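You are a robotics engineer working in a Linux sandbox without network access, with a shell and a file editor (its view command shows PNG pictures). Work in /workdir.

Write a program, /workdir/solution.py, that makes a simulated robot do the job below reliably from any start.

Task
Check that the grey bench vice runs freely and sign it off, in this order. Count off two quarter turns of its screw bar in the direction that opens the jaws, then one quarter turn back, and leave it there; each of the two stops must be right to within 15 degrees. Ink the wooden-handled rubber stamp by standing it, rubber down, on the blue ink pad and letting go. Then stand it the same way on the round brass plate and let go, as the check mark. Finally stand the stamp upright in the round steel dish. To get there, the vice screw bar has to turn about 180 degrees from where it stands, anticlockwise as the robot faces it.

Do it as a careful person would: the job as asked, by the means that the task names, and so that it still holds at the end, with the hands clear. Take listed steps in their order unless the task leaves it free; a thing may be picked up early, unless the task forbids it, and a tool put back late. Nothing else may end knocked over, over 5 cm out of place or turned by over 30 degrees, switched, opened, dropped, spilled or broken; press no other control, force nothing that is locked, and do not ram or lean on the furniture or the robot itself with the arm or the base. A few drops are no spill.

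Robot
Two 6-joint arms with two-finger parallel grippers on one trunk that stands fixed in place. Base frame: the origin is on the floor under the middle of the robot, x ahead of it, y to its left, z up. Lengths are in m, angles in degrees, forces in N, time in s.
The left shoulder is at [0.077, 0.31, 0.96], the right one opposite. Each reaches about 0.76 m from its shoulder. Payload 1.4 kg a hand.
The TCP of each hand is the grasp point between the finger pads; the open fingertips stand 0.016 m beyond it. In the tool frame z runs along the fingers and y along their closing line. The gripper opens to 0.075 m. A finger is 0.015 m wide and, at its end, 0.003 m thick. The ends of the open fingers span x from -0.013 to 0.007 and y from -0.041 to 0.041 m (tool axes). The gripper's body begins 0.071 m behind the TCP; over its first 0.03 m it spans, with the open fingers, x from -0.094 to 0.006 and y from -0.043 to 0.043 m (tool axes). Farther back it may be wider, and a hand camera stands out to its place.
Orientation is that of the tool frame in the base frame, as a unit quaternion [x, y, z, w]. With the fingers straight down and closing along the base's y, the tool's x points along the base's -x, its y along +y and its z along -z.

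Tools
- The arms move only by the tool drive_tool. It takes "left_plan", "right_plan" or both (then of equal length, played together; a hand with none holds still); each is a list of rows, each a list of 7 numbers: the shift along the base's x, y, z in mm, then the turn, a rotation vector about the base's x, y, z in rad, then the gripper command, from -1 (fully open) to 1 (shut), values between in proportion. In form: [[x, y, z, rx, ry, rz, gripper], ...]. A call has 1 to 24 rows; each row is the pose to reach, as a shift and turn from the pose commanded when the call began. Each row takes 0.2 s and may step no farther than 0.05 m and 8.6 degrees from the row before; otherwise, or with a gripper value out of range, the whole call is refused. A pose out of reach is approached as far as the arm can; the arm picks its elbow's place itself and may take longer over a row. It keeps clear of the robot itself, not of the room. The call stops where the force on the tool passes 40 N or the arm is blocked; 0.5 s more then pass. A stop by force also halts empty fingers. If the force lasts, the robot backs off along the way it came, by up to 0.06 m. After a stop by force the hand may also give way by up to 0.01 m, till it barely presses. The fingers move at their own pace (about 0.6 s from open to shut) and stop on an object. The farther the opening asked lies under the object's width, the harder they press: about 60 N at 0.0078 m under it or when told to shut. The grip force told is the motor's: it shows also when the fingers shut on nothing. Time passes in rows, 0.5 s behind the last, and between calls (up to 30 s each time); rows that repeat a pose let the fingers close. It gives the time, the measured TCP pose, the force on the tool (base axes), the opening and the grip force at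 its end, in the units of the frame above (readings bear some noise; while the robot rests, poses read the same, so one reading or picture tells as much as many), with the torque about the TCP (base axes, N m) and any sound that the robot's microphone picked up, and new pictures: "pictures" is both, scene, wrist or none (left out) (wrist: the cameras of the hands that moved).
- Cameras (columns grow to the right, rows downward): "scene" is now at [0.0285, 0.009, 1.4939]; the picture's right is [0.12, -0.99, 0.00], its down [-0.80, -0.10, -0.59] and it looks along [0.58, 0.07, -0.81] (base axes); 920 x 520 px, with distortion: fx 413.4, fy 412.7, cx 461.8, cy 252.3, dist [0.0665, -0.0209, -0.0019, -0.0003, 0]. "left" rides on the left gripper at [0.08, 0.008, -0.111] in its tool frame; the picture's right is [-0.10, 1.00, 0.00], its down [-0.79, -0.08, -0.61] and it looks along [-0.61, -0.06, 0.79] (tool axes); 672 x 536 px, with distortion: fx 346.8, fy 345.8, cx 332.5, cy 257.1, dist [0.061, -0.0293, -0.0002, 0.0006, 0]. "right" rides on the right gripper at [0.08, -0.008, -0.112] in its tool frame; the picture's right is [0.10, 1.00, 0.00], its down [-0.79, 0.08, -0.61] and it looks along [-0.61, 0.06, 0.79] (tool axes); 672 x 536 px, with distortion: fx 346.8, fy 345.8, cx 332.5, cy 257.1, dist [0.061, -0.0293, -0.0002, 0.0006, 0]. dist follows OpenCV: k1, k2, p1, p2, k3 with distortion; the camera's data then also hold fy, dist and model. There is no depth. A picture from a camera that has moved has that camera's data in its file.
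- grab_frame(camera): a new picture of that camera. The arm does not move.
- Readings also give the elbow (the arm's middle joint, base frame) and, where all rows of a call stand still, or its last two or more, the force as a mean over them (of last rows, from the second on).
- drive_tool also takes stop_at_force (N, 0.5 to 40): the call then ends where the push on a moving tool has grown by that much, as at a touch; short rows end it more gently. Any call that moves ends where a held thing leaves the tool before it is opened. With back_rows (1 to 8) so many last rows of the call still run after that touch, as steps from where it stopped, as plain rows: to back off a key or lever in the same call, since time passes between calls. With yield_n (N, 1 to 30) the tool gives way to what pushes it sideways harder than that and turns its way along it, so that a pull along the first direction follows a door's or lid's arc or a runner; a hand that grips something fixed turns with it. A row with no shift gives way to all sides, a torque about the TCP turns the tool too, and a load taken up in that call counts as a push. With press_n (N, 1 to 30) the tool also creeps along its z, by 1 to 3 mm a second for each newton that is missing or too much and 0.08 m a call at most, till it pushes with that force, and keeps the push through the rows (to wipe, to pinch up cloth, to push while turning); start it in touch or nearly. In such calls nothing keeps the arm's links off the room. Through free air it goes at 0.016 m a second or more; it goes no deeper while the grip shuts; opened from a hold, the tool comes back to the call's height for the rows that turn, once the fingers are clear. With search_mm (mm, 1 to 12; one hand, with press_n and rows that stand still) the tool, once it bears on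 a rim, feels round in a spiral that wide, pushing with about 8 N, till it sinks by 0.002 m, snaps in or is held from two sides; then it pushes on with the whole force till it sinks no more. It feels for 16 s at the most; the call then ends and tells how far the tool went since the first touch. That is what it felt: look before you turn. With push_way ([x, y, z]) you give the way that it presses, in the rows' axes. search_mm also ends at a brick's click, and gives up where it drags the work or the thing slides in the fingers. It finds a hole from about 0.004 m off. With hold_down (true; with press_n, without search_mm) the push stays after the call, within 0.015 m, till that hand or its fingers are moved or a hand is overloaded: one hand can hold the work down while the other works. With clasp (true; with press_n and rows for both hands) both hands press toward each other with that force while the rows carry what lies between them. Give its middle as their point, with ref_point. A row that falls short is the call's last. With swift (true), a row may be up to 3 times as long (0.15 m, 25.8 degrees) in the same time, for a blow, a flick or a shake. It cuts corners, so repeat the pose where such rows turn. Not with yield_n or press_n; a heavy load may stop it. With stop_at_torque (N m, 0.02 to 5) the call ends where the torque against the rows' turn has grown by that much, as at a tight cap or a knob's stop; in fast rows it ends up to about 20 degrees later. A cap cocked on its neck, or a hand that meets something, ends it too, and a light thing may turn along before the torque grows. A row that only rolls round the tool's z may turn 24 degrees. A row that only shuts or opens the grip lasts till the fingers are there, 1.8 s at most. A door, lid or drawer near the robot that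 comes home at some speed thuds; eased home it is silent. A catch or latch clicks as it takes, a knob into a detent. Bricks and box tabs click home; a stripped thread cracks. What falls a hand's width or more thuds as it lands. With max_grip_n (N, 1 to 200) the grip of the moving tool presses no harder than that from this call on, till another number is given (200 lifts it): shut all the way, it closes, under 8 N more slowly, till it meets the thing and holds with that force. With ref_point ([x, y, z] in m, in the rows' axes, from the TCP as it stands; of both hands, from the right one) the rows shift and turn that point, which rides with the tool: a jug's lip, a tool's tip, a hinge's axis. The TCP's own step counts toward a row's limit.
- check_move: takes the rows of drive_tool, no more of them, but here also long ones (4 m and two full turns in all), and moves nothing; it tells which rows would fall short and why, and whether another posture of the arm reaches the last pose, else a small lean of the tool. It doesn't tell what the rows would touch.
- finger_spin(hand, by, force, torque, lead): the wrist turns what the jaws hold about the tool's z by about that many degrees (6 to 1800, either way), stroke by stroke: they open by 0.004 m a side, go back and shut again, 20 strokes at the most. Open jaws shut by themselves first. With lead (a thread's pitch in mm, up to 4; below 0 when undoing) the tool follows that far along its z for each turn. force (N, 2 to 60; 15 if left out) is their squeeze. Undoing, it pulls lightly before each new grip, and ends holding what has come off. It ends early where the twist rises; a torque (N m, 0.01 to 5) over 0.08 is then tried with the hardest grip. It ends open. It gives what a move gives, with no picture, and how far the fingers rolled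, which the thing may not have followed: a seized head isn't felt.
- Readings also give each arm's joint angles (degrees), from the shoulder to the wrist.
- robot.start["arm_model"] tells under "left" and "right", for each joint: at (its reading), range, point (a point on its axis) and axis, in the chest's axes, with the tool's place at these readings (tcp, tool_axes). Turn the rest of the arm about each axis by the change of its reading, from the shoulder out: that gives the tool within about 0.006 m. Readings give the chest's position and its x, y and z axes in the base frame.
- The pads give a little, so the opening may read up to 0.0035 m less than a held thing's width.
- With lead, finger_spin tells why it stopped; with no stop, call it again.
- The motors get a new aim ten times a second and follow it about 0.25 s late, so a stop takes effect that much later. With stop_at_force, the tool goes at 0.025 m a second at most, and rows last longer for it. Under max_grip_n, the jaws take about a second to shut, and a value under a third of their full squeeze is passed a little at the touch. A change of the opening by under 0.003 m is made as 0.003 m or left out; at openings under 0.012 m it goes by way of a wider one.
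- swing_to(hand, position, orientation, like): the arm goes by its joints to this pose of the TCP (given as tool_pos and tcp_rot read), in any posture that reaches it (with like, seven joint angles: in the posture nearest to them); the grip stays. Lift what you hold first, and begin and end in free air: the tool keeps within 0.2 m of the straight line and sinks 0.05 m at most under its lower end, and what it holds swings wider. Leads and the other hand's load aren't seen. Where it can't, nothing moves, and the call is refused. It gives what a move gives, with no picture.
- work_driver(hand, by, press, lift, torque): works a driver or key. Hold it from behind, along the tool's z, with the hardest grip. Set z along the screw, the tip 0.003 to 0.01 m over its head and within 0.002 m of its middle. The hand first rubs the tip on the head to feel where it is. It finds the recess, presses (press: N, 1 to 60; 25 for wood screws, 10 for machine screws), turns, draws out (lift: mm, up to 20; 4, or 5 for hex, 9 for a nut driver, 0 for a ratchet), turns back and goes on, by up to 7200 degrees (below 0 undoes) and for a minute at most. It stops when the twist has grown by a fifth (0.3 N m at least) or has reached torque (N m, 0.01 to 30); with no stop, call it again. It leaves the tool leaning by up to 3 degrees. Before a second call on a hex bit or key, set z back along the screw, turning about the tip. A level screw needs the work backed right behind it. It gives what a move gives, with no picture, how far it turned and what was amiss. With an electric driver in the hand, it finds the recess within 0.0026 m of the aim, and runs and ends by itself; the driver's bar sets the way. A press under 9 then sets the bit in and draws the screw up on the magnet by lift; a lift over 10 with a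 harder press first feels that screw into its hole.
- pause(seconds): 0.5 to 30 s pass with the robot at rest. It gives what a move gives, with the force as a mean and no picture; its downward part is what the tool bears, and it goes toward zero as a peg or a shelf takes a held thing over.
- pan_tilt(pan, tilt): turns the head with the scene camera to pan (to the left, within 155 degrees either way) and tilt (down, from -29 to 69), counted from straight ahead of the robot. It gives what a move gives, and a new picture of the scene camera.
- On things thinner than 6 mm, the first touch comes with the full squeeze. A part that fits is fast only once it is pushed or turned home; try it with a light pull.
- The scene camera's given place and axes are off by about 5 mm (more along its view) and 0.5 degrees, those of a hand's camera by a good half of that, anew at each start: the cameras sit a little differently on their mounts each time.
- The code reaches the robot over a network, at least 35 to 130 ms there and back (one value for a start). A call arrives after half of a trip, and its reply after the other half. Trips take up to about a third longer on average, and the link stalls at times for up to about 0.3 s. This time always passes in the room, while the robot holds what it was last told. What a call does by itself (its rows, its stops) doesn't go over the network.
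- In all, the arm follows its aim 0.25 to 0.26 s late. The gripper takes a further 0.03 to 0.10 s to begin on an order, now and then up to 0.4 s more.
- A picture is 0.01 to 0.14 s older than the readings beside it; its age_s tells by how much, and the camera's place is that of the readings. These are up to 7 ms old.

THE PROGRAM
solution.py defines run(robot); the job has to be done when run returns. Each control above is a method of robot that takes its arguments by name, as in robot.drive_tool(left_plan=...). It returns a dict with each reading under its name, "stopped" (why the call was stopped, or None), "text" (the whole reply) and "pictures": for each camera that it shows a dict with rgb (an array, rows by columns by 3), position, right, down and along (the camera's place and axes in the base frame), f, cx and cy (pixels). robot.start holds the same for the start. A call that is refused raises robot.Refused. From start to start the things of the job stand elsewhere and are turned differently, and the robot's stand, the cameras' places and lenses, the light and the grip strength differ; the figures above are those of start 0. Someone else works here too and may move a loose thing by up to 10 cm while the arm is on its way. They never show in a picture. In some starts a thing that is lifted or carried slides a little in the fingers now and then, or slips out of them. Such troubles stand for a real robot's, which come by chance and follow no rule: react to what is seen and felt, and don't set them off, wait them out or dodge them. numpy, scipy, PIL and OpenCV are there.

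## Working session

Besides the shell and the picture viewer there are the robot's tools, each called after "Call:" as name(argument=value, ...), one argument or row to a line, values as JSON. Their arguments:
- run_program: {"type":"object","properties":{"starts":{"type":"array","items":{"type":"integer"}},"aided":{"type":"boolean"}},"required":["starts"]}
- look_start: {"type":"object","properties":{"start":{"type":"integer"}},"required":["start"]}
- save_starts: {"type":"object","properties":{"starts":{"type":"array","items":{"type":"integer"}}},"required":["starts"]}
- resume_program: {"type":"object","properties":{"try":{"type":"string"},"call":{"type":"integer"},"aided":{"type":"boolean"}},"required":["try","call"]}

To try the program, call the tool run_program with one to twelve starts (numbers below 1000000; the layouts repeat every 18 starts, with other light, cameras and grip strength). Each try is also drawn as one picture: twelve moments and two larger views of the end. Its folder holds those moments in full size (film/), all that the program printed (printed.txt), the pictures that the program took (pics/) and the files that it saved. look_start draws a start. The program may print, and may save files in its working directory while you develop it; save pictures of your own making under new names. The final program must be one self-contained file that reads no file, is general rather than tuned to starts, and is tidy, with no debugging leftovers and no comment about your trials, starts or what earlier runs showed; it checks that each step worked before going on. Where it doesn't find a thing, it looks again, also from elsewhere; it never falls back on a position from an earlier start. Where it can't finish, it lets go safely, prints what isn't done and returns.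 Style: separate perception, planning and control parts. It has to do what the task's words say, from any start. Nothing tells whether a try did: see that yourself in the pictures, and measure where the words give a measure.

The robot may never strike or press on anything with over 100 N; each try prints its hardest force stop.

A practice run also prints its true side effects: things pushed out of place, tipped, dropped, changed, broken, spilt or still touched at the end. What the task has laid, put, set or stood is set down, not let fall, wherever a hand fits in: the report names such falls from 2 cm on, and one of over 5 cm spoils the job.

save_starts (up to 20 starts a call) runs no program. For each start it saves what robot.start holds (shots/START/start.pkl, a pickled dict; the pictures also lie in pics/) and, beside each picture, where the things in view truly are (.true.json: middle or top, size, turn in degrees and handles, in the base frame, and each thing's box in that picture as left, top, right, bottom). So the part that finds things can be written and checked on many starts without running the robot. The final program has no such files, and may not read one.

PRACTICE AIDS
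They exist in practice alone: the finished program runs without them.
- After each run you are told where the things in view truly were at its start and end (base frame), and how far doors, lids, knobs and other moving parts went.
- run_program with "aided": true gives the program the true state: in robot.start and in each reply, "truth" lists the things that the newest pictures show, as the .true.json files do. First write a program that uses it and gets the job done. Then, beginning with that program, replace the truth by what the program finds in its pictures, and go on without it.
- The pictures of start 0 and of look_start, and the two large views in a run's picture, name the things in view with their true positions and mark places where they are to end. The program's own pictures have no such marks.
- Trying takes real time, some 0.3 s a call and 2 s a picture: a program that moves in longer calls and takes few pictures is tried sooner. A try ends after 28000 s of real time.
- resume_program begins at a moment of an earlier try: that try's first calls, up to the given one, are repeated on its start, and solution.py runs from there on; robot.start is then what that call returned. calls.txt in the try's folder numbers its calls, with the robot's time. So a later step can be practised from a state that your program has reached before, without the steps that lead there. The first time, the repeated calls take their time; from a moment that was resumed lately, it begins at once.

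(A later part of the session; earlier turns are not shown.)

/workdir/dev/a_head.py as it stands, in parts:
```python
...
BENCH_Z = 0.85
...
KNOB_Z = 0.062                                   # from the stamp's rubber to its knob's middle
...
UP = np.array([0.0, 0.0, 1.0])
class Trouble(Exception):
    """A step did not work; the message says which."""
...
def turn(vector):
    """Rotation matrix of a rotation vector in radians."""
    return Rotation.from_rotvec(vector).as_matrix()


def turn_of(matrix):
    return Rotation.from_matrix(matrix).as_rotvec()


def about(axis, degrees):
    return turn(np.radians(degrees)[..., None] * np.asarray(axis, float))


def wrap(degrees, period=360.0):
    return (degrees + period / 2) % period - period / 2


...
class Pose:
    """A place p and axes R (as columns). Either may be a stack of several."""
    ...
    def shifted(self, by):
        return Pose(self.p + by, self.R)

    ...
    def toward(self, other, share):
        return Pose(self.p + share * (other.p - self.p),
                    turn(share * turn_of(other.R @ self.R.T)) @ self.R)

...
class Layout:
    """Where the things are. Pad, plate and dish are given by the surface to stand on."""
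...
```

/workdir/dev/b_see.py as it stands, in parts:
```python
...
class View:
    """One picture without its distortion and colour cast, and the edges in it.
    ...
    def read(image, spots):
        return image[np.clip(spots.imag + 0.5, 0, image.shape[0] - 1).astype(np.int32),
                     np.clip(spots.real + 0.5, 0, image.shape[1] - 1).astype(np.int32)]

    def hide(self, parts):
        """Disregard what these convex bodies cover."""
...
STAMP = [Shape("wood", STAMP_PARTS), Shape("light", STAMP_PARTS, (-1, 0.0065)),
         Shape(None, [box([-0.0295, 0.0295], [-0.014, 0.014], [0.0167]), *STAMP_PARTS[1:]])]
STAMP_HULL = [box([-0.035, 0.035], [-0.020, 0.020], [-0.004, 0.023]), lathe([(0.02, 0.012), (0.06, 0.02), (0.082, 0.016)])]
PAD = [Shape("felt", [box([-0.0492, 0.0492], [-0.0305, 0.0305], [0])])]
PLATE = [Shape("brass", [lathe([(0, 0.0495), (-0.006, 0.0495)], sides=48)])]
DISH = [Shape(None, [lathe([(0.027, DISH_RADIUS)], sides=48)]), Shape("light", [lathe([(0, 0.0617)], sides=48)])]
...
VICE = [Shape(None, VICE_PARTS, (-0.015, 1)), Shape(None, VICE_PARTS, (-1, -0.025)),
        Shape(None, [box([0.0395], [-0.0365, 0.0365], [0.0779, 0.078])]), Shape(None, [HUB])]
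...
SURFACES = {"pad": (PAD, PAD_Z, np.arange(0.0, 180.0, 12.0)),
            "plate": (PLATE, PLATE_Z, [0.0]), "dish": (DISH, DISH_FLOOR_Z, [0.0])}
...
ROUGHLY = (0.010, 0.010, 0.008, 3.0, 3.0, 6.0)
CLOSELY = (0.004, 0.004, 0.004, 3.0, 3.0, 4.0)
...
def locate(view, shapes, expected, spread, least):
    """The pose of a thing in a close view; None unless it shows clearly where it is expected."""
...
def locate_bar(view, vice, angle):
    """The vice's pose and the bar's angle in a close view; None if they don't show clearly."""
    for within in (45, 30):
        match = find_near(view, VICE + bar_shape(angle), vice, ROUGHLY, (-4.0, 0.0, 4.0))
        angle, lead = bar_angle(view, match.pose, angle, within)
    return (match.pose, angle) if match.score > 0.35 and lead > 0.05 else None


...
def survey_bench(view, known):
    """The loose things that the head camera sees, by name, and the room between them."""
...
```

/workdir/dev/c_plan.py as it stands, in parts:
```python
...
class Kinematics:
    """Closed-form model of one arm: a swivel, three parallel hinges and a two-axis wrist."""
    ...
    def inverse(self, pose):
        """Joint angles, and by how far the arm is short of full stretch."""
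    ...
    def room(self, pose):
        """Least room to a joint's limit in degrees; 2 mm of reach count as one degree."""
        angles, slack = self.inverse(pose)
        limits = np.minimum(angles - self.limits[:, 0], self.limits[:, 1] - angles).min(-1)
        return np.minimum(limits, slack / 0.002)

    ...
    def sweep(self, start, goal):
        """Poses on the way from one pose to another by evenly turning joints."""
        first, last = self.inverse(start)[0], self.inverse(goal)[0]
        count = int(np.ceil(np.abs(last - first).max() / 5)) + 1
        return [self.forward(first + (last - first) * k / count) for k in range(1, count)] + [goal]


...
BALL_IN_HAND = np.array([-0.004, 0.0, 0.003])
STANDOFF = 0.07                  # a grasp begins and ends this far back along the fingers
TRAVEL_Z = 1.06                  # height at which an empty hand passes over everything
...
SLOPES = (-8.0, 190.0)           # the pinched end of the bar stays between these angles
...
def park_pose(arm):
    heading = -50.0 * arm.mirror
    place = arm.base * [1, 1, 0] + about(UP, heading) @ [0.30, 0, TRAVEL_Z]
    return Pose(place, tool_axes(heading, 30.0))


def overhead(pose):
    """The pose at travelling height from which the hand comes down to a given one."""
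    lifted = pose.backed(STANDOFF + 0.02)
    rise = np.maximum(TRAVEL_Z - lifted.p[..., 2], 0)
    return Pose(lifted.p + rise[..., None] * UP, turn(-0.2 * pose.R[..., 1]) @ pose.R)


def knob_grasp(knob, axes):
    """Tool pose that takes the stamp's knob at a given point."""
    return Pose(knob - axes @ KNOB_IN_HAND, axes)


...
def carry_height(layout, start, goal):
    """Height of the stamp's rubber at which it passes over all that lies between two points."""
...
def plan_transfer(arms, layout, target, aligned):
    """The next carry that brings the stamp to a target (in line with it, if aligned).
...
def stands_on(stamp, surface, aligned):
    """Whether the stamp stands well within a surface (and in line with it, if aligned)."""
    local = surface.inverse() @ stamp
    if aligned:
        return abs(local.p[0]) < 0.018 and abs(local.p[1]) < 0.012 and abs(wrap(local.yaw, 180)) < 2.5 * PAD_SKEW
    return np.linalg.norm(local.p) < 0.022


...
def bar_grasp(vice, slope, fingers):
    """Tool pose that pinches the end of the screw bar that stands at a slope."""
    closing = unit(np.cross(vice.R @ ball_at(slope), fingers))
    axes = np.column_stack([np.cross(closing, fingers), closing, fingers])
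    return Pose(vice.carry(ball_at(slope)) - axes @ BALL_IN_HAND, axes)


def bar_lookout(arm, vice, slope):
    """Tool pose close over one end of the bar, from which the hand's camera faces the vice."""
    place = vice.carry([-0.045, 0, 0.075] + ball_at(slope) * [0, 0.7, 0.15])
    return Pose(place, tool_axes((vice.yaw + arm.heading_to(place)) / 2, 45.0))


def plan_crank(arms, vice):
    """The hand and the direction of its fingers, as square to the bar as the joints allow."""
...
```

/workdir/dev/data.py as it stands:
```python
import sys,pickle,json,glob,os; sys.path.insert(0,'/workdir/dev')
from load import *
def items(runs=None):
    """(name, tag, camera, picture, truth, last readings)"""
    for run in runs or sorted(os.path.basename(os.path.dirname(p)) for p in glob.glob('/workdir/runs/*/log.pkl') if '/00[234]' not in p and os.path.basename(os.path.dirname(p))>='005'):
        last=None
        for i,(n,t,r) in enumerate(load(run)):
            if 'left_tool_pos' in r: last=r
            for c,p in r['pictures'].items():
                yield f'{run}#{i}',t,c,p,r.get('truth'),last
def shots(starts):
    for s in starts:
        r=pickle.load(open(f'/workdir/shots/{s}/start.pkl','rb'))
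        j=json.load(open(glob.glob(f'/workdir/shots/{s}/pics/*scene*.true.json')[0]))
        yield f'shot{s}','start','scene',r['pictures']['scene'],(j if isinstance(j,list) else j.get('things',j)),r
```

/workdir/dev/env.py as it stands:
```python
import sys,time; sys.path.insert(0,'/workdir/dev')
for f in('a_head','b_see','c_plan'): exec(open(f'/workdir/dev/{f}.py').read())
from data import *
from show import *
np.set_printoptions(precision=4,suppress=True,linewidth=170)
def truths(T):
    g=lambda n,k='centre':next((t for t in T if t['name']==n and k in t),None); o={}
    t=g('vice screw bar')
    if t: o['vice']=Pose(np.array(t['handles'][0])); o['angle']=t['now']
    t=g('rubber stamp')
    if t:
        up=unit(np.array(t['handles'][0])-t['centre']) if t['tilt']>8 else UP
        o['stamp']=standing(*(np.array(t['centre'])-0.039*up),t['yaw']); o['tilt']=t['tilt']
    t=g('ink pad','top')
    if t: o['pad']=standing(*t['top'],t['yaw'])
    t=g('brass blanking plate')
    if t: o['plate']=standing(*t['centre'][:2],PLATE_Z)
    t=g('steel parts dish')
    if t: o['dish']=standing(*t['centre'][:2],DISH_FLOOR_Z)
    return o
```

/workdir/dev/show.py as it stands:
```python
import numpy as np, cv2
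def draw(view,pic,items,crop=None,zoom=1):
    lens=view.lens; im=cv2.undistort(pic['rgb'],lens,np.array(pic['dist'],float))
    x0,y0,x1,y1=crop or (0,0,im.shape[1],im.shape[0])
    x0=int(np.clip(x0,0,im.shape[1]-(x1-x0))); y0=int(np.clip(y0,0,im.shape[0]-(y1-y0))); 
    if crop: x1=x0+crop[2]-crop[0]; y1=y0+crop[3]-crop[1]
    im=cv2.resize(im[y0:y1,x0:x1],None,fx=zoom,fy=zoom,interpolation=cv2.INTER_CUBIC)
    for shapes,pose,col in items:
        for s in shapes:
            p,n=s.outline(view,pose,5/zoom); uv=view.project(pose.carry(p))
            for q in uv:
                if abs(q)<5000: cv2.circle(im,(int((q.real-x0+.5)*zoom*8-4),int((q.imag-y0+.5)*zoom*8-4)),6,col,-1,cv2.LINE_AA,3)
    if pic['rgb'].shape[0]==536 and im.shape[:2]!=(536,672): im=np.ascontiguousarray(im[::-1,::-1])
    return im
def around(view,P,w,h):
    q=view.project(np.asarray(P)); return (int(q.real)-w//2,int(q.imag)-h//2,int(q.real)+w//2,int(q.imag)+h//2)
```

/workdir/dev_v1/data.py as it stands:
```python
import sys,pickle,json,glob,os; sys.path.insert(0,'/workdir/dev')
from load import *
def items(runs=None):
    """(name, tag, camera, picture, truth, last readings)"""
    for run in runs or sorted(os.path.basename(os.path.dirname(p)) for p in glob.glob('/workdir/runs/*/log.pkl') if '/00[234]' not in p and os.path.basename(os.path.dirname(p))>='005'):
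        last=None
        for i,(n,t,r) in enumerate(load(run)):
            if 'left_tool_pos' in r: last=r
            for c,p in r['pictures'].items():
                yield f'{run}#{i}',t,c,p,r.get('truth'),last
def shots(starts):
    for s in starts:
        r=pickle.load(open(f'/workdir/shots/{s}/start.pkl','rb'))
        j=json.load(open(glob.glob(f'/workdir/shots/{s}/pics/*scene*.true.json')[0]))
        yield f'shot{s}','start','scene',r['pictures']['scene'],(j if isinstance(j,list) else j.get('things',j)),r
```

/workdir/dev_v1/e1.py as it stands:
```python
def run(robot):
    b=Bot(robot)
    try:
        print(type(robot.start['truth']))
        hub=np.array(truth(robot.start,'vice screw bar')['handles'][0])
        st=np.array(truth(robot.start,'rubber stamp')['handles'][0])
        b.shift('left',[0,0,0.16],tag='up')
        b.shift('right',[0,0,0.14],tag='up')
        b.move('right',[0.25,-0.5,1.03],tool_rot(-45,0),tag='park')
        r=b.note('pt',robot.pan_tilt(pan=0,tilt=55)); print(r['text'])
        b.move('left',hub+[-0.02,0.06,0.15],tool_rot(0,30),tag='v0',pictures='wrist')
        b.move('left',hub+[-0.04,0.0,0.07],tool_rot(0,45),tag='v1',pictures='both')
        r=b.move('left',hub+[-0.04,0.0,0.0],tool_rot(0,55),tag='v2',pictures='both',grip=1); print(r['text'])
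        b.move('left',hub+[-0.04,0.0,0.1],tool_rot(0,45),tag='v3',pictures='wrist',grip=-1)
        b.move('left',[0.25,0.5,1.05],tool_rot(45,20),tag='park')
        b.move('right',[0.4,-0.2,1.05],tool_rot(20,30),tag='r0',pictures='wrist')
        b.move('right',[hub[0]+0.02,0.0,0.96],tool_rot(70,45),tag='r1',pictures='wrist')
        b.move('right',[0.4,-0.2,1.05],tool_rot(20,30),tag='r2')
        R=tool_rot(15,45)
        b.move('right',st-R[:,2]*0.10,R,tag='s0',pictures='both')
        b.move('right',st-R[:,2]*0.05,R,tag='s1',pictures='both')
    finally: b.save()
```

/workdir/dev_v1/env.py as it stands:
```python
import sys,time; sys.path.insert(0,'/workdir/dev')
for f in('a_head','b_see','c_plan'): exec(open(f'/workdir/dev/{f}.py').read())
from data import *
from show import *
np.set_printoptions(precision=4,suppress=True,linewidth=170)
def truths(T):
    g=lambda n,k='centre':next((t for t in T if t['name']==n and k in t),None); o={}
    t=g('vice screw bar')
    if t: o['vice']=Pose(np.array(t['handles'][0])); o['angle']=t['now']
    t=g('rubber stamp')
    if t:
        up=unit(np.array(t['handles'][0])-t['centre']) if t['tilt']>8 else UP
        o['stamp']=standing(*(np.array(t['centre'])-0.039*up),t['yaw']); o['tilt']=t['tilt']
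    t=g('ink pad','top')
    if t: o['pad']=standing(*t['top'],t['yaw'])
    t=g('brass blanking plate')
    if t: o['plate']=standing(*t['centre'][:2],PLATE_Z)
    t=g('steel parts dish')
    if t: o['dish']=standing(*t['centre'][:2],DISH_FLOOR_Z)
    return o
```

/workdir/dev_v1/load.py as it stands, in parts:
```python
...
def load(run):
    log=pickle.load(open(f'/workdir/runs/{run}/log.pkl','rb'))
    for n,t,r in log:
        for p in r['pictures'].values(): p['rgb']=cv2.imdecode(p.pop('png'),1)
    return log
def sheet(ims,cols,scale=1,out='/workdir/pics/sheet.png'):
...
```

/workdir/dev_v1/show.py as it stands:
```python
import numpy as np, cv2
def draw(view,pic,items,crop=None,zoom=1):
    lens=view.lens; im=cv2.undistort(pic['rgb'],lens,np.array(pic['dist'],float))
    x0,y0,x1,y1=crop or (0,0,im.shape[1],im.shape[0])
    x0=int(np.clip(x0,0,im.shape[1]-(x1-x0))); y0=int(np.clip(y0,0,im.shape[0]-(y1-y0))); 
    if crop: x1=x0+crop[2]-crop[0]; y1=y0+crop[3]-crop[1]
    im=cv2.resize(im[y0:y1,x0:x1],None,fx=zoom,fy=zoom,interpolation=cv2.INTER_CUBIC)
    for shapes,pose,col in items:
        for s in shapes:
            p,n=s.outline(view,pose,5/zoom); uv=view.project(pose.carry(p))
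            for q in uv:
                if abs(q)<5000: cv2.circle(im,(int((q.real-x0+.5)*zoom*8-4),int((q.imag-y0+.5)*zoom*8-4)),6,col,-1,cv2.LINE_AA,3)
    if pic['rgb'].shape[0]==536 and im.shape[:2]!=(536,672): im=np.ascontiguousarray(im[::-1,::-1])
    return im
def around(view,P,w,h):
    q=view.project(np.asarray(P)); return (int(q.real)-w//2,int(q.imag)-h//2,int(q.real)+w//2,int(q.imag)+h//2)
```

```bash
cd /workdir && cat > dev/d_arm.py <<'EOF'
# ======================================================================================
# Control
# ======================================================================================

FULL_GAP = 0.075
FULL_GRIP = 200
ATTEMPTS = 7
HEAD_POSES = ((0, 56), (-15, 52), (12, 60), (-30, 60), (0, 45))          # pan and tilt


class Arm:
    """One arm. Keeps track of the commanded pose, which drive_tool's rows start from."""

    def __init__(self, robot, hand):
        self.robot, self.hand = robot, hand
        self.model = Kinematics(robot.start, hand)
        self.reply = robot.start
        self.aim = self.pose
        self.opening = FULL_GAP

    @property
    def pose(self):
        return Pose(np.array(self.reply[self.hand + "_tool_pos"]),
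                    Rotation.from_quat(self.reply[self.hand + "_tcp_rot"]).as_matrix())

    @property
    def gap(self):
        return self.reply[self.hand + "_finger_gap"]

    def follow(self, poses, step=0.04, hold=0, **options):
        """Go through the poses in straight lines, in steps of a given length."""
        way = [self.aim]
        for pose in poses:
            begin = way[-1]
            count = int(np.ceil(max(np.linalg.norm(pose.p - begin.p) / step,
                                    np.linalg.norm(turn_of(pose.R @ begin.R.T)) / (3.3 * step), 1e-6)))
            way += [begin.toward(pose, k / count) for k in range(1, count + 1)]
        way = way[1:] + way[-1:] * hold
        for first in range(0, len(way), 24):
            part = way[first:first + 24]
            rows = [[*(1000 * (pose.p - self.aim.p)).tolist(), *turn_of(pose.R @ self.aim.R.T).tolist(),
                     1 - 2 * self.opening / FULL_GAP] for pose in part]
            self.reply = self.robot.drive_tool(**{self.hand + "_plan": rows}, **options)
            if self.reply["stopped"] or "out of reach" in self.reply["text"]:
                self.aim = self.pose
                raise Trouble(self.reply["stopped"] or f"a pose is out of the {self.hand} hand's reach")
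            self.aim = part[-1]

    def settle(self, place, within=0.0015, tries=4):
        """Take up the sag and the friction of the joints till the readings are at a place."""
        for _ in range(tries):
            aim = self.aim.shifted(place - self.pose.p)
            if (np.linalg.norm(place - self.pose.p) < within or np.linalg.norm(aim.p - place) > 0.03
                    or self.model.room(aim) < 1):
                break
            self.follow([aim], step=0.008)

    def reach(self, pose, step=0.02, within=0.0015, **options):
        self.follow([pose], step, **options)
        self.settle(pose.p, within)

    def travel(self, pose):
        self.follow(self.model.sweep(self.aim, pose))

    def set_fingers(self, opening, **options):
        self.opening = opening
        self.follow([self.aim], hold=3, **options)

    def look(self):
        self.follow([self.aim], pictures="wrist")
        return View(self.reply["pictures"][self.hand])

    def withdraw(self):
        """Draw the empty hand back and up, and out of the head camera's view."""
        if self.aim.p[2] < TRAVEL_Z - 0.02:
            backed = self.aim.backed(0.05)
            self.follow([backed], step=0.02)
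            self.follow([overhead(backed.backed(-0.05))])
        self.opening = FULL_GAP
        self.travel(park_pose(self.model))


class Crank:
    """Turns the screw bar by the ball at one of its ends."""
    OPENING, SQUEEZE, PUSH = 0.04, 20, 25

    def __init__(self, arm, fingers, vice, angle):
        self.arm, self.fingers, self.vice = arm, fingers, vice
        self.felt = vice             # where the arm's own readings put the vice
        self.angle = angle           # of the bar, counted on through whole turns
        self.end = 0.0               # what the slope of the end in use lacks of that angle

    def approach(self):
        self.arm.opening = self.OPENING
        self.arm.travel(overhead(bar_lookout(self.arm.model, self.vice, self.angle - self.end)))
        self.sight()

    def sight(self):
        """Measure the bar's angle, and the way to the vice, with the hand's camera."""
        lookout = bar_lookout(self.arm.model, self.vice, self.angle - self.end)
        for shift in ([0, 0, 0], [-0.01, 0.03, 0.015], [-0.01, -0.03, 0.015], [-0.02, 0, 0.04]):
            self.arm.follow([lookout.shifted(shift)], step=0.03)
            seen = locate_bar(self.arm.look(), self.vice, self.angle)
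            if seen:
                (vice, self.angle), hand = seen, self.arm.pose.p
                self.felt = Pose(hand + self.vice.R @ vice.R.T @ (vice.p - hand), self.vice.R)
                return
        raise Trouble("the screw bar can't be made out")

    def turn_to(self, goal):
        way = np.sign(goal - self.angle)
        for _ in range(ATTEMPTS):
            slope = self.angle - self.end
            if not SLOPES[0] <= goal - self.end <= SLOPES[1] and SLOPES[0] <= slope - 180 * way <= SLOPES[1]:
                self.end += 180 * way
                self.sight()
            self.stroke(np.clip(goal - self.end, *SLOPES))
            self.sight()
            if -11 < way * (goal - self.angle) < 6:
                return
        raise Trouble("the screw bar doesn't come to its stop")

    def stroke(self, goal):
        """Pinch the bar's end, lead it round to a slope, let go and back off."""
        arm, start = self.arm, self.angle - self.end
        arm.follow([self.grasp(start).backed(0.04)], step=0.03)
        try:
            arm.reach(self.grasp(start), 0.015, stop_at_force=self.PUSH)
            arm.set_fingers(0.0, max_grip_n=self.SQUEEZE)
            for slopes in np.array_split(np.linspace(start, goal, int(abs(goal - start) / 5) + 2)[1:],
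                                         int(abs(goal - start) / 50) + 1):
                self.lead(slopes)
            for _ in range(2):
                lag = goal - (self.angle - self.end)
                if 1.5 < np.sign(goal - start) * lag < 12:
                    slopes = slopes[-1:] + lag
                    self.lead(slopes)
        except Trouble as trouble:
            print(f"Taking the screw bar anew: {trouble}.")
        arm.set_fingers(self.OPENING, max_grip_n=FULL_GRIP)
        arm.follow([self.grasp(self.angle - self.end).backed(0.04)], step=0.015)

    def lead(self, slopes):
        if not 0.006 < self.arm.gap < 0.016:
            raise Trouble("it isn't between the pads")
        try:
            self.arm.follow([self.grasp(slope) for slope in slopes], stop_at_force=self.PUSH)
        finally:
            ball = self.felt.inverse().carry(self.arm.pose.carry(BALL_IN_HAND))
            self.angle = self.end + 90 + np.degrees(np.arctan2(ball[1], ball[2]))

    def grasp(self, slope):
        return bar_grasp(self.felt, slope, self.fingers)


class Carry:
    """Takes the stamp by its knob and stands it somewhere else."""

    def __init__(self, arm, layout):
        self.arm, self.layout = arm, layout
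        self.origin = None           # where the stamp stood, as the hand's camera saw it
        self.held = None             # the stamp's pose in the hand

    @property
    def holding(self):
        return self.held is not None and 0.012 < self.arm.gap < 0.04

    @property
    def stamp(self):
        return self.arm.pose @ self.held

    def pick_up(self, axes):
        arm, stamp = self.arm, self.layout.stamp

        def grasp():
            return knob_grasp(stamp.carry(KNOB_Z * UP), axes)

        def seen(spread):
            pose = locate(arm.look(), STAMP, stamp, spread, 0.42)
            if pose is None:
                raise Trouble("the stamp isn't where it was")
            return pose

        arm.travel(overhead(grasp()))
        arm.follow([grasp().backed(STANDOFF)])
        stamp = seen(ROUGHLY)
        arm.follow([grasp().backed(0.045), grasp()], step=0.02)
        arm.settle(grasp().p, 0.004)
        stamp = seen(CLOSELY)
        arm.settle(grasp().p, 0.002)
        arm.set_fingers(0.0)
        self.origin, self.held = stamp, arm.pose.inverse() @ stamp
        if not self.holding:
            raise Trouble("the fingers missed the knob")

    def bring(self, foot, spin=np.eye(3), **how):
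        """Move the stamp's rubber to a point while turning the stamp."""
        self.arm.reach(Pose(foot - spin @ self.arm.pose.R @ self.held.p, spin @ self.arm.aim.R), **how)
        if not self.holding:
            raise Trouble("the stamp slipped out of the fingers")

    def set_down(self, goal, shapes=None):
        """Stand the stamp at a goal. With shapes, the goal is the middle of a surface that looks so."""
        height = carry_height(self.layout, self.stamp.p, goal.p) * UP
        self.bring(self.stamp.p * [1, 1, 0] + height, within=0.005)
        self.bring(goal.p * [1, 1, 0] + height, about(UP, wrap(goal.yaw - self.stamp.yaw)), within=0.006)
        goal, spin = self.sight(goal, shapes, ROUGHLY)
        if np.linalg.norm((goal.p - self.stamp.p)[:2]) > 0.008:
            self.bring(goal.p + (self.stamp.p[2] - goal.p[2]) * UP, spin, within=0.005)
            spin = np.eye(3)
        self.bring(goal.p + 0.012 * UP, spin, step=0.015, within=0.003)
        goal, spin = self.sight(goal, shapes, CLOSELY)
        if not np.allclose(spin, np.eye(3)):
            self.bring(goal.p + 0.012 * UP, spin, step=0.01, within=0.003)
        self.touch_down(goal.p - (0.002 if shapes else 0.005) * UP)

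    def sight(self, goal, shapes, spread):
        """Look at the stamp in the hand and at its goal. Gives the goal and the turn still needed."""
        view = self.arm.look()
        for how in (CLOSELY, ROUGHLY):
            stamp = locate(view, STAMP, self.stamp, how, 0.40)
            if stamp is not None:
                self.held = self.arm.pose.inverse() @ stamp
                break
        if shapes:
            view.hide([self.stamp.carry(part) for part in STAMP_HULL])
            goal = locate(view, shapes, goal, spread, 0.5)
            if goal is None:
                raise Trouble("the place for the stamp isn't where it was")
        lean = np.cross(self.stamp.R[:, 2], goal.R[:, 2])
        return goal, turn(lean * (np.linalg.norm(lean) > np.radians(7)))

    def touch_down(self, foot):
        self.arm.settle(self.arm.pose.p + foot - self.stamp.p, tries=3)
        self.held = None
        self.arm.set_fingers(FULL_GAP)


EOF
cat > dev/e_job.py <<'EOF'
class Job:
    def __init__(self, robot):
        self.robot = robot
        self.arms = {hand: Arm(robot, hand) for hand in ("left", "right")}
        self.models = {hand: arm.model for hand, arm in self.arms.items()}
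        self.layout = Layout()

    def survey(self, find, *needed):
        """Look with the head camera, in one direction after another, till the things are found."""
        for pan, tilt in HEAD_POSES:
            found = find(View(self.robot.pan_tilt(pan=pan, tilt=tilt)["pictures"]["scene"]))
            self.layout = replace(self.layout, **found)
            needed = [name for name in needed if name not in found]
            if not needed:
                return self.layout
        raise Trouble(f"the {needed[0]} can't be found")

    def work_vice(self):
        for arm in self.arms.values():
            arm.follow([arm.aim.shifted(0.10 * UP)])
            arm.travel(park_pose(arm.model))
        layout = self.survey(survey_vice, "vice")
        hand, fingers = plan_crank(self.models, layout.vice)
        crank = Crank(self.arms[hand], fingers, layout.vice, layout.bar)
        try:
            crank.approach()
            start = crank.angle
            crank.turn_to(start + 180)
            crank.turn_to(start + 90)
        finally:
            crank.arm.withdraw()

    def stand_stamp(self, name):
        """Stand the stamp on the pad, on the plate or in the dish, and see that it stands there."""
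        placed, aligned = False, name == "pad"
        for _ in range(ATTEMPTS):
            layout = self.survey(lambda view: survey_bench(view, self.layout), "stamp", name)
            surface = getattr(layout, name)
            if placed and stands_on(layout.stamp, surface, aligned):
                return
            transfer = plan_transfer(self.models, layout, surface, aligned)
            placed = self.carry_stamp(transfer, SURFACES[name][0] if transfer.final else None) and transfer.final
        raise Trouble(f"the stamp doesn't come to stand on the {name}")

    def carry_stamp(self, transfer, shapes):
        """Carry out one transfer; true if it went through. If not, the stamp is put back."""
        carry = Carry(self.arms[transfer.hand], self.layout)
        try:
            carry.pick_up(transfer.axes)
            carry.set_down(transfer.goal, shapes)
            return True
        except Trouble as trouble:
            print(f"Looking again: {trouble}.")
            if carry.holding:
                carry.set_down(carry.origin)
            return False
        finally:
            if carry.holding:
                carry.touch_down(carry.stamp.p * [1, 1, 0] + BENCH_Z * UP)
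            carry.arm.withdraw()


def run(robot):
    job = Job(robot)
    steps = {"turning the vice's screw bar": job.work_vice,
             "inking the stamp": lambda: job.stand_stamp("pad"),
             "stamping the plate": lambda: job.stand_stamp("plate"),
             "standing the stamp in the dish": lambda: job.stand_stamp("dish")}
    for index, step in enumerate(steps.values()):
        try:
            step()
        except (Trouble, robot.Refused) as trouble:
            print(f"Stopped: {trouble}. Not done: {', '.join(list(steps)[index:])}.")
            return
    print("The vice is checked and signed off.")
EOF
cat > dev/rec.py <<'EOF'


import pickle, sys, time
np.set_printoptions(precision=1, suppress=True, linewidth=170)
TRACE = []
def note(*a): TRACE.append(' '.join(str(x) for x in a))
def stack():
    f, names = sys._getframe(2), []
    while f:
        if f.f_code.co_name not in ('follow', 'call', 'run', 'real_run', '<lambda>', '<module>', 'wrapped') and f.f_globals is globals(): names.append(f.f_code.co_name)
        f = f.f_back
    return '.'.join(names[::-1][-3:])
class Recorder:
    def __init__(s, robot): s._r = robot; s.start = robot.start; s.Refused = robot.Refused; s.log = [('start', 'start', robot.start)]
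    def __getattr__(s, n):
        f = getattr(s._r, n)
        def call(**k):
            tag = stack(); rep = f(**k); s.log.append((n, tag, rep))
            if rep['stopped']: note('  STOP', len(s.log) - 1, tag, rep['stopped'][:110])
            for l in rep['text'].split('\n'):
                if 'reach' in l or 'sound' in l or 'heard' in l: note('  NOTE', len(s.log) - 1, tag, l[:150])
            if rep.get('pictures'):
                T = {t['name']: t for t in (rep.get('truth') or [])}; b = T.get('vice screw bar'); t = T.get('rubber stamp')
                note(f"#{len(s.log) - 1} t{rep.get('time_s')} {tag}", f"TRUE bar {b['now']}" if b and 'vice' in tag + 'vice' * ('turn' in tag or 'approach' in tag) else f"TRUE {t['centre']} yaw {t['yaw']} tilt {t['tilt']} z {t['foot_top_z'][0]}" if t else '')
            return rep
        return call
    def save(s):
        out = []
        for n, t, r in s.log:
            r = dict(r); r['pictures'] = {c: {**{k: v for k, v in p.items() if k != 'rgb'}, 'png': cv2.imencode('.png', p['rgb'])[1]} for c, p in (r.get('pictures') or {}).items()}
            out.append((n, t, r))
        pickle.dump(out, open('log.pkl', 'wb')); open('trace.txt', 'w').write('\n'.join(TRACE) + '\n')
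        pickle.dump(CALLS, open('finds.pkl', 'wb'))
CALLS = []
def kind(shapes): return {id(STAMP[0]): 'stamp', id(PAD[0]): 'pad', id(PLATE[0]): 'plate', id(DISH[0]): 'dish', id(VICE[0]): 'vice'}.get(id(shapes[0]), '?')
def spy(name, report, owner=None):
    real = getattr(owner, name) if owner else globals()[name]
    def wrapped(*a, **k):
        out = real(*a, **k); report(out, *a, **k); return out
    setattr(owner, name, wrapped) if owner else globals().__setitem__(name, wrapped)
def _near(m, view, shapes, e, spread, *a):
    CALLS.append((len(REC.log) - 1, kind(shapes), e.p, e.R, m.pose.p, m.pose.R, m.score, spread))
    TRACE[-1] += f" | {kind(shapes)} {m.score:.2f} d{(1000 * (m.pose.p - e.p)).round().astype(int).tolist()} r{np.degrees(turn_of(m.pose.R @ e.R.T)).round().astype(int).tolist()}".replace(', ', ',')
def add(s): TRACE[-1] += ' | ' + s
spy('find_near', _near)
spy('find_on_bench', lambda m, v, s, *a: add(f"{kind(s)} {m.score:.2f} {m.pose.p[0]:.3f},{m.pose.p[1]:.3f}" + (f" y{m.pose.yaw:.0f}" if kind(s) in ('pad', 'stamp') else '')))
spy('bar_angle', lambda o, v, p, e, w: add(f"angle {e:.0f}>{o[0]:.1f} lead {o[1]:.2f}"))
spy('plan_transfer', lambda T, *a: note(f"  plan {T.hand} tilt {np.degrees(np.arccos(-T.axes[2, 2])):.0f} head {np.degrees(np.arctan2(T.axes[1, 2], T.axes[0, 2])):.0f} to {T.goal.p[0]:.3f},{T.goal.p[1]:.3f} yaw {T.goal.yaw:.0f} final {T.final}"))
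def _lead(o, c, slopes):
    b = c.felt.inverse().carry(c.arm.pose.carry(BALL_IN_HAND)); add(f"lead {slopes[-1]:.0f}:{c.angle:.0f} r{1000 * np.hypot(b[1], b[2]):.0f} x{1000 * b[0]:.0f} g{1000 * c.arm.gap:.1f}")
spy('lead', _lead, Crank)
spy('set_fingers', lambda o, a, opening, **k: opening == 0 and add(f"gap {1000 * a.gap:.1f}"), Arm)
real_run = run
def run(robot):
    global REC
    REC = Recorder(robot)
    try: real_run(REC)
    finally: REC.save()
EOF
cat > build.sh <<'EOF'
#!/bin/sh
# build.sh [dev]
cd /workdir && cat dev/a_head.py dev/b_see.py dev/c_plan.py dev/d_arm.py dev/e_job.py > solution.py
[ "$1" = dev ] && cat dev/rec.py >> solution.py
python3 -c "import runpy; runpy.run_path('solution.py')" && wc -l solution.py
EOF
chmod +x build.sh; ./build.sh dev
```

```text
1111 solution.py
```

Call:
run_program(
  starts=[8,2],
  aided=true,
)

```text
start 8: the program ran to its end; ended at 220 s after 121 calls; force stops 0; side effects: none; picture: runs/008_start8/film.png
truly, at the start (base frame, m): vice screw bar middle [0.325, 0.16, 0.896], turned to 0.0 degrees (shut 0.0, open 200.0); rubber stamp middle [0.599, -0.179, 0.889], turned -156.0 degrees; ink pad top [0.44, -0.026, 0.864], turned -92.0 degrees; brass blanking plate middle [0.447, -0.179, 0.854], turned 101.0 degrees; steel parts dish middle [0.581, -0.423, 0.871], turned -3.0 degrees; vice jaw middle [0.4, 0.16, 0.92], slid to 0.0 (shut 0.0, open 0.08); ink pad middle [0.476, -0.027, 0.858], turned -92.0 degrees; pipe stub middle [0.715, -0.39, 0.913], turned -90.0 degrees; pipe stub middle [0.715, -0.43, 0.913], turned -105.0 degrees; pipe stand middle [0.715, -0.45, 0.867], turned -90.0 degrees; blue test piece middle [0.75, -0.26, 0.921], turned -50.0 degrees; pipe stub middle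 [0.715, -0.47, 0.913], turned -120.0 degrees; steel tray middle [0.75, -0.2, 0.862], turned -92.0 degrees; red test piece middle [0.75, -0.2, 0.921], turned -70.0 degrees; kitchen scale tare button middle [0.704, 0.075, 0.869], slid to -0.0 (shut 0.0, open 0.002); pipe stub middle [0.715, -0.51, 0.913], turned -135.0 degrees
truly, at the end (base frame, m): vice screw bar middle [0.323, 0.16, 0.896], turned to 89.2 degrees (shut 0.0, open 200.0); rubber stamp middle [0.584, -0.424, 0.903], turned -127.0 degrees; ink pad top [0.44, -0.026, 0.864], turned -92.0 degrees; brass blanking plate middle [0.447, -0.179, 0.854], turned 101.0 degrees; steel parts dish middle [0.581, -0.423, 0.871], turned -3.0 degrees; vice jaw middle [0.398, 0.16, 0.92], slid to 0.0015 (shut 0.0, open 0.08)
truly, parts that move: vice screw bar turns from 0 (shut) to 200 (open) degrees: 0 at the start, 0 to 184 on the way, 89.2 at the end; vice jaw slides from 0 (shut) to 80 (open) mm: 0 at the start, 0 to 3.1 on the way, 1.5 at the end; kitchen scale tare button slides from 0 (shut) to 2 (open) mm: -0 at the start, -0 to -0 on the way, -0 at the end; crimper power switch turns from 0 (shut) to 60 (open) degrees: 0 at the start, 0 to 0 on the way, 0 at the end
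The vice is checked and signed off.

start 2: the program ran to its end; ended at 373 s after 192 calls; force stops 0; side effects: none; picture: runs/008_start2/film.png
truly, at the start (base frame, m): vice screw bar middle [0.375, 0.21, 0.896], turned to -0.0 degrees (shut 0.0, open 200.0); rubber stamp middle [0.654, -0.11, 0.889], turned 178.0 degrees; ink pad top [0.524, 0.037, 0.864], turned -63.0 degrees; brass blanking plate middle [0.482, -0.108, 0.854], turned 167.0 degrees; steel parts dish middle [0.591, -0.286, 0.871], turned 77.0 degrees; vice jaw middle [0.45, 0.21, 0.92], slid to -0.0 (shut 0.0, open 0.08); pipe stub middle [0.765, -0.34, 0.913], turned -90.0 degrees; ink pad middle [0.556, 0.054, 0.858], turned -63.0 degrees; pipe stub middle [0.765, -0.38, 0.913], turned -105.0 degrees; pipe stand middle [0.765, -0.4, 0.867], turned -90.0 degrees; pipe stub middle [0.765, -0.42, 0.913], turned -120.0 degrees; pipe stub middle [0.765, -0.46, 0.913], turned -135.0 degrees; blue test piece middle [0.8, -0.21, 0.921], turned -50.0 degrees; steel tray middle [0.8, -0.15, 0.862], turned -92.0 degrees; red test piece middle [0.8, -0.15, 0.921], turned -70.0 degrees; stop end middle [0.763, -0.553, 0.873], turned -90.0 degrees
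truly, at the end (base frame, m): vice screw bar middle [0.373, 0.21, 0.896], turned to 89.5 degrees (shut 0.0, open 200.0); rubber stamp middle [0.563, -0.394, 0.889], turned 115.0 degrees; ink pad top [0.524, 0.037, 0.864], turned -63.0 degrees; brass blanking plate middle [0.482, -0.108, 0.854], turned 167.0 degrees; steel parts dish middle [0.591, -0.286, 0.871], turned 77.0 degrees; vice jaw middle [0.448, 0.21, 0.92], slid to 0.0015 (shut 0.0, open 0.08)
truly, parts that move: vice screw bar turns from 0 (shut) to 200 (open) degrees: -0 at the start, -0 to 176.7 on the way, 89.5 at the end; vice jaw slides from 0 (shut) to 80 (open) mm: -0 at the start, -0 to 2.9 on the way, 1.5 at the end; kitchen scale tare button slides from 0 (shut) to 2 (open) mm: -0 at the start, -0 to -0 on the way, -0 at the end; crimper power switch turns from 0 (shut) to 60 (open) degrees: 0 at the start, 0 to 0 on the way, 0 at the end
Looking again: the place for the stamp isn't where it was.
Looking again: the place for the stamp isn't where it was.
Looking again: the place for the stamp isn't where it was.
Looking again: the place for the stamp isn't where it was.
Looking again: the place for the stamp isn't where it was.
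Stopped: a pose is out of the right hand's reach. Not done: inking the stamp, stamping the plate, standing the stamp in the dish.
```

```bash
cd /workdir && cat runs/008_start8/trace.txt; echo; cat runs/008_start2/trace.txt
```

```text
#5 t9.5 work_vice.survey TRUE bar 0.0 | vice 0.57 0.324,0.158 | angle 80>-0.8 lead 0.23 | vice 0.63 0.324,0.157 | angle 80>-0.8 lead 0.22 | angle -1>-1.5 lead 0.20
#9 t21.2 approach.sight.look TRUE bar 0.0 | vice 0.41 d[-8,-11,5] r[-5,0,2] | angle -2>1.3 lead 0.47 | vice 0.46 d[-8,-11,5] r[-5,0,2] | angle 1>1.2 lead 0.48 | gap 12.4 | lead 50:43 r73 x-1 g12.4 | lead 94:90 r75 x1 g12.4 | lead 137:131 r81 x4 g12.1 | lead 181:176 r81 x4 g12.1 | lead 186:182 r81 x4 g12.1
#22 t53.5 turn_to.sight.look TRUE bar 184.0 | vice 0.41 d[8,-7,14] r[-1,1,3] | angle 182>189.3 lead 0.28 | vice 0.46 d[3,-6,13] r[0,0,2] | angle 189>188.5 lead 0.49 | gap 11.5 | lead 140:141 r68 x-3 g11.8 | lead 91:92 r61 x-8 g11.5
#32 t78.1 turn_to.sight.look TRUE bar 89.2 | vice 0.37 d[-4,-9,10] r[-2,-2,1] | angle 92>92.0 lead 0.35 | vice 0.37 d[-4,-9,10] r[-2,-2,1] | angle 92>92.1 lead 0.36
#36 t88.4 stand_stamp.survey TRUE [0.599, -0.179, 0.889] yaw -156.0 tilt 0 z 0.85 | pad 0.92 0.439,-0.026 y89 | plate 0.87 0.447,-0.178 | dish 0.80 0.582,-0.421 | stamp 0.87 0.593,-0.177 y22
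  plan right tilt 40 head -10 to 0.439,-0.026 yaw 87 final True
#39 t95.6 pick_up.seen.look TRUE [0.599, -0.179, 0.889] yaw -156.0 tilt 0 z 0.85 | stamp 0.64 d[-10,-10,-10] r[-2,3,4] | stamp 0.63 d[0,0,0] r[-2,3,4]
#42 t100.0 pick_up.seen.look TRUE [0.599, -0.179, 0.889] yaw -156.0 tilt 0 z 0.85 | stamp 0.65 d[5,3,1] r[0,1,0] | gap 30.1
#50 t112.4 set_down.sight.look TRUE [0.437, -0.014, 0.933] yaw -96.0 tilt 3 z 0.893 | stamp 0.59 d[0,0,0] r[0,0,0] | pad 0.86 d[0,-13,-6] r[-2,-1,4]
#55 t117.8 set_down.sight.look TRUE [0.435, -0.025, 0.918] yaw -95.0 tilt 3 z 0.877 | stamp 0.62 d[0,0,0] r[0,0,0] | pad 0.85 d[1,-2,-1] r[0,0,0]
#63 t130.9 stand_stamp.survey TRUE [0.439, -0.026, 0.903] yaw -95.0 tilt 0 z 0.864 | pad 0.77 0.438,-0.026 y88 | plate 0.87 0.447,-0.178 | dish 0.80 0.582,-0.421 | stamp 0.77 0.446,-0.028 y88
#64 t133.1 stand_stamp.survey TRUE [0.439, -0.026, 0.903] yaw -95.0 tilt 0 z 0.864 | pad 0.77 0.438,-0.026 y88 | plate 0.88 0.447,-0.178 | dish 0.80 0.582,-0.421 | stamp 0.78 0.446,-0.028 y80
  plan right tilt 35 head 25 to 0.447,-0.178 yaw 80 final True
#67 t141.0 pick_up.seen.look TRUE [0.439, -0.026, 0.903] yaw -95.0 tilt 0 z 0.864 | stamp 0.52 d[-7,-15,-7] r[1,1,9] | stamp 0.57 d[0,-3,-1] r[-3,1,6]
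#69 t144.3 pick_up.seen.look TRUE [0.439, -0.026, 0.903] yaw -95.0 tilt 0 z 0.864 | stamp 0.54 d[3,4,-1] r[0,1,0] | gap 29.8
#78 t155.1 set_down.sight.look TRUE [0.45, -0.169, 0.935] yaw -102.0 tilt 2 z 0.895 | stamp 0.56 d[2,0,0] r[0,1,1] | plate 0.91 d[-3,-11,-9] r[-1,1,0]
#82 t159.7 set_down.sight.look TRUE [0.446, -0.181, 0.914] yaw -102.0 tilt 1 z 0.874 | stamp 0.58 d[0,0,0] r[0,0,0] | plate 0.85 d[1,2,-2] r[-1,0,0]
#90 t172.4 stand_stamp.survey TRUE [0.451, -0.18, 0.898] yaw -102.0 tilt 0 z 0.859 | pad 0.92 0.439,-0.026 y90 | plate 0.81 0.447,-0.178 | dish 0.80 0.582,-0.421 | stamp 0.85 0.451,-0.179 y77
#91 t174.7 stand_stamp.survey TRUE [0.451, -0.18, 0.898] yaw -102.0 tilt 0 z 0.859 | pad 0.92 0.439,-0.026 y89 | plate 0.81 0.447,-0.178 | dish 0.80 0.582,-0.421 | stamp 0.85 0.451,-0.179 y75
  plan right tilt 35 head 10 to 0.582,-0.421 yaw 55 final True
#94 t181.9 pick_up.seen.look TRUE [0.451, -0.18, 0.898] yaw -102.0 tilt 0 z 0.859 | stamp 0.58 d[-9,-12,-9] r[-2,2,5] | stamp 0.58 d[0,0,0] r[-2,2,5]
#97 t186.4 pick_up.seen.look TRUE [0.451, -0.18, 0.898] yaw -102.0 tilt 0 z 0.859 | stamp 0.63 d[5,2,0] r[0,1,0] | gap 29.5
#109 t202.1 set_down.sight.look TRUE [0.584, -0.421, 1.024] yaw -126.0 tilt 0 z 0.985 | stamp 0.54 d[2,-2,1] r[0,0,1] | dish 0.88 d[-14,-3,-4] r[-1,1,0] | dish 0.89 d[-2,0,2] r[-1,0,0]
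#113 t208.7 set_down.sight.look TRUE [0.567, -0.425, 0.921] yaw -127.0 tilt 0 z 0.881 | stamp 0.52 d[0,0,0] r[0,0,0] | dish 0.74 d[11,2,-6] r[0,3,0] | dish 0.73 d[1,0,-1] r[0,3,0]
#121 t219.9 stand_stamp.survey TRUE [0.584, -0.424, 0.903] yaw -127.0 tilt 0 z 0.864 | pad 0.92 0.439,-0.026 y90 | plate 0.87 0.447,-0.178 | dish 0.78 0.582,-0.421 | stamp 0.68 0.591,-0.429 y51

#5 t9.1 work_vice.survey TRUE bar -0.0 | vice 0.61 0.381,0.213 | angle 80>0.2 lead 0.26 | vice 0.67 0.381,0.212 | angle 80>0.0 lead 0.26 | angle 0>-0.3 lead 0.24
#8 t18.4 approach.sight.look TRUE bar -0.0 | vice 0.43 d[-7,-13,8] r[-4,0,3] | angle -0>-0.6 lead 0.48 | vice 0.43 d[-7,-13,8] r[-4,0,3] | angle -1>-0.3 lead 0.51 | gap 11.6 | lead 48:42 r70 x-2 g11.2 | lead 92:89 r72 x0 g11.2 | lead 136:133 r79 x1 g11.2 | lead 180:180 r85 x-0 g10.9
#23 t51.3 turn_to.sight.look TRUE bar 176.7 | vice 0.39 d[0,-9,14] r[0,-1,2] | angle 180>179.8 lead 0.46 | vice 0.39 d[0,-9,14] r[0,-1,2] | angle 180>179.8 lead 0.46 | gap 10.5 | lead 132:138 r68 x-2 g10.5 | lead 90:90 r62 x-5 g10.9
#36 t76.8 turn_to.sight.look TRUE bar 89.5 | vice 0.44 d[-7,-9,14] r[-3,-3,0] | angle 90>89.9 lead 0.37 | vice 0.44 d[-7,-9,14] r[-3,-3,0] | angle 90>89.8 lead 0.37
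#40 t86.4 stand_stamp.survey TRUE [0.654, -0.11, 0.889] yaw 178.0 tilt 0 z 0.85 | pad 0.91 0.529,0.040 y119 | plate 0.70 0.488,-0.105 | dish 0.77 0.600,-0.285 | stamp 0.86 0.655,-0.107 y-2
  plan right tilt 55 head 25 to 0.526,-0.420 yaw -62 final False
#43 t95.3 pick_up.seen.look TRUE [0.654, -0.11, 0.889] yaw 178.0 tilt 0 z 0.85 | stamp 0.73 d[-5,-3,4] r[-3,-3,2]
#46 t98.9 pick_up.seen.look TRUE [0.654, -0.11, 0.889] yaw 178.0 tilt 0 z 0.85 | stamp 0.70 d[1,2,0] r[-1,0,0] | gap 29.6
#54 t111.8 set_down.sight.look TRUE [0.529, -0.416, 1.014] yaw 117.0 tilt 1 z 0.974 | stamp 0.69 d[-1,2,0] r[0,0,0]
#57 t116.5 set_down.sight.look TRUE [0.531, -0.416, 0.898] yaw 117.0 tilt 1 z 0.859 | stamp 0.64 d[0,-1,0] r[0,1,1]
#65 t129.2 stand_stamp.survey TRUE [0.54, -0.418, 0.889] yaw 116.0 tilt 0 z 0.85 | pad 0.91 0.529,0.040 y119 | plate 0.70 0.488,-0.105 | dish 0.77 0.600,-0.285 | stamp 0.85 0.538,-0.410 y117
  plan right tilt 55 head 20 to 0.529,0.040 yaw 117 final True
#68 t135.2 pick_up.seen.look TRUE [0.54, -0.418, 0.889] yaw 116.0 tilt 0 z 0.85 | stamp 0.70 d[-4,-8,2] r[-4,-2,3]
#70 t138.4 pick_up.seen.look TRUE [0.54, -0.418, 0.889] yaw 116.0 tilt 0 z 0.85 | stamp 0.65 d[1,2,0] r[-1,0,0] | gap 29.6
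#77 t151.8 set_down.sight.look TRUE [0.526, 0.041, 1.007] yaw 115.0 tilt 2 z 0.967 | stamp 0.69 d[1,1,0] r[0,0,0] | pad 0.00 d[2,1,1] r[0,0,0]
#80 t159.8 set_down.sight.look TRUE [0.537, -0.415, 1.014] yaw 116.0 tilt 0 z 0.975 | stamp 0.71 d[0,0,0] r[0,-1,0]
#82 t163.7 set_down.sight.look TRUE [0.54, -0.417, 0.903] yaw 116.0 tilt 0 z 0.864 | stamp 0.64 d[0,0,0] r[0,0,0]
#90 t175.6 stand_stamp.survey TRUE [0.547, -0.416, 0.889] yaw 117.0 tilt 0 z 0.85 | pad 0.91 0.529,0.040 y119 | plate 0.70 0.488,-0.105 | dish 0.77 0.600,-0.285 | stamp 0.85 0.545,-0.408 y117
  plan right tilt 45 head 25 to 0.529,0.040 yaw 117 final True
#93 t183.6 pick_up.seen.look TRUE [0.547, -0.416, 0.889] yaw 117.0 tilt 0 z 0.85 | stamp 0.71 d[-3,-7,3] r[-4,-2,4]
#95 t186.8 pick_up.seen.look TRUE [0.547, -0.416, 0.889] yaw 117.0 tilt 0 z 0.85 | stamp 0.70 d[1,2,0] r[0,0,0] | gap 29.6
#100 t198.3 set_down.sight.look TRUE [0.526, 0.04, 1.013] yaw 114.0 tilt 2 z 0.973 | stamp 0.65 d[1,1,0] r[0,0,1] | pad 0.00 d[1,0,0] r[0,0,0]
#107 t210.5 set_down.sight.look TRUE [0.547, -0.413, 1.013] yaw 116.0 tilt 1 z 0.974 | stamp 0.67 d[0,0,0] r[0,-1,0]
#109 t214.3 set_down.sight.look TRUE [0.545, -0.413, 0.904] yaw 116.0 tilt 1 z 0.865 | stamp 0.67 d[0,0,1] r[0,0,0]
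#117 t228.2 stand_stamp.survey TRUE [0.553, -0.411, 0.889] yaw 118.0 tilt 0 z 0.85 | pad 0.91 0.529,0.040 y119 | plate 0.70 0.488,-0.105 | dish 0.77 0.600,-0.285 | stamp 0.85 0.552,-0.404 y120
  plan right tilt 45 head 25 to 0.529,0.040 yaw 120 final True
#120 t236.2 pick_up.seen.look TRUE [0.553, -0.411, 0.889] yaw 118.0 tilt 0 z 0.85 | stamp 0.71 d[-3,-6,3] r[-3,-2,2]
#122 t239.5 pick_up.seen.look TRUE [0.553, -0.411, 0.889] yaw 118.0 tilt 0 z 0.85 | stamp 0.69 d[1,3,-1] r[-1,0,-1] | gap 29.6
#127 t251.1 set_down.sight.look TRUE [0.525, 0.042, 1.009] yaw 118.0 tilt 2 z 0.969 | stamp 0.66 d[1,1,0] r[0,0,0] | pad 0.00 d[1,0,0] r[0,0,0]
#130 t258.9 set_down.sight.look TRUE [0.552, -0.406, 1.013] yaw 117.0 tilt 1 z 0.974 | stamp 0.67 d[0,0,0] r[0,-1,0]
#133 t263.5 set_down.sight.look TRUE [0.553, -0.409, 0.902] yaw 117.0 tilt 1 z 0.862 | stamp 0.67 d[0,0,0] r[0,0,0]
#141 t277.0 stand_stamp.survey TRUE [0.558, -0.408, 0.889] yaw 118.0 tilt 0 z 0.85 | pad 0.91 0.529,0.040 y119 | plate 0.70 0.488,-0.105 | dish 0.77 0.600,-0.285 | stamp 0.85 0.556,-0.401 y118
  plan right tilt 45 head 25 to 0.529,0.040 yaw 118 final True
#144 t284.7 pick_up.seen.look TRUE [0.558, -0.408, 0.889] yaw 118.0 tilt 0 z 0.85 | stamp 0.72 d[-4,-7,3] r[-3,-2,4]
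#146 t288.1 pick_up.seen.look TRUE [0.558, -0.408, 0.889] yaw 118.0 tilt 0 z 0.85 | stamp 0.69 d[2,3,0] r[-1,0,0] | gap 29.9
#153 t300.8 set_down.sight.look TRUE [0.526, 0.038, 1.01] yaw 118.0 tilt 9 z 0.966 | stamp 0.66 d[5,-6,2] r[-7,-3,3] | stamp 0.66 d[0,0,0] r[-7,-3,3] | pad 0.00 d[1,0,0] r[0,0,0]
#160 t313.3 set_down.sight.look TRUE [0.553, -0.401, 1.013] yaw 118.0 tilt 9 z 0.97 | stamp 0.68 d[0,-1,0] r[0,-1,0]
#163 t317.8 set_down.sight.look TRUE [0.558, -0.406, 0.901] yaw 118.0 tilt 1 z 0.862 | stamp 0.66 d[0,0,0] r[0,0,0]
#171 t329.6 stand_stamp.survey TRUE [0.562, -0.405, 0.889] yaw 118.0 tilt 0 z 0.85 | pad 0.92 0.529,0.040 y119 | plate 0.70 0.488,-0.105 | dish 0.77 0.600,-0.285 | stamp 0.85 0.561,-0.399 y117
  plan right tilt 45 head 40 to 0.529,0.040 yaw 117 final True
#174 t335.7 pick_up.seen.look TRUE [0.562, -0.405, 0.889] yaw 118.0 tilt 0 z 0.85 | stamp 0.76 d[-3,-5,3] r[-3,-3,5]
#177 t339.6 pick_up.seen.look TRUE [0.562, -0.405, 0.889] yaw 118.0 tilt 0 z 0.85 | stamp 0.70 d[1,2,-1] r[-1,0,0] | gap 29.6
#183 t351.7 set_down.sight.look TRUE [0.519, 0.04, 0.991] yaw 109.0 tilt 3 z 0.952 | stamp 0.72 d[-3,1,-16] r[1,0,-4] | stamp 0.69 d[1,1,-1] r[1,0,-4] | stamp 0.72 d[-3,1,-17] r[1,0,-4] | stamp 0.69 d[0,0,0] r[1,0,-4] | pad 0.00 d[0,0,0] r[0,0,0]
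  NOTE 185 set_down.bring.reach right hand out of reach, approached as far as the arm can: row 23 (row 23: joint 4 at its end (1 is at the shoulder); short by 0.009 m and 0.0 degrees
```

```bash
cd /workdir && cat > dev/look.py <<'EOF'
# usage: look.py run:index[:zoomed] ...   draws the fits logged for these calls
exec(open('/workdir/dev/env.py').read())
SH=dict(stamp=STAMP[:1],pad=PAD,plate=PLATE,dish=DISH,vice=VICE); ims=[]; cache={}
args=[a for a in sys.argv[1:] if ':' in a]; scale=float(next((a for a in sys.argv[1:] if ':' not in a),0.62))
for a in args:
    run,idx=a.split(':')
    if run not in cache: cache[run]=(load(run),pickle.load(open(f'/workdir/runs/{run}/finds.pkl','rb')))
    log,F=cache[run]
    for i in map(int,idx.split(',')):
        for c,p in log[i][2]['pictures'].items():
            v=View(p); last={}
            for f in F:
                if f[0]==i: last[f[1]]=(SH.get(f[1],STAMP[:1]),Pose(f[4],f[5]),(0,255,0))
            ims.append((f'{run} #{i}',draw(v,p,last.values())))
sheet(ims,min(len(ims),3 if scale<.7 else 2),scale)
EOF
python3 dev/look.py 008_start8:9,22,32 008_start2:8,23,36,153,177,183
```

```text
(no output)
```

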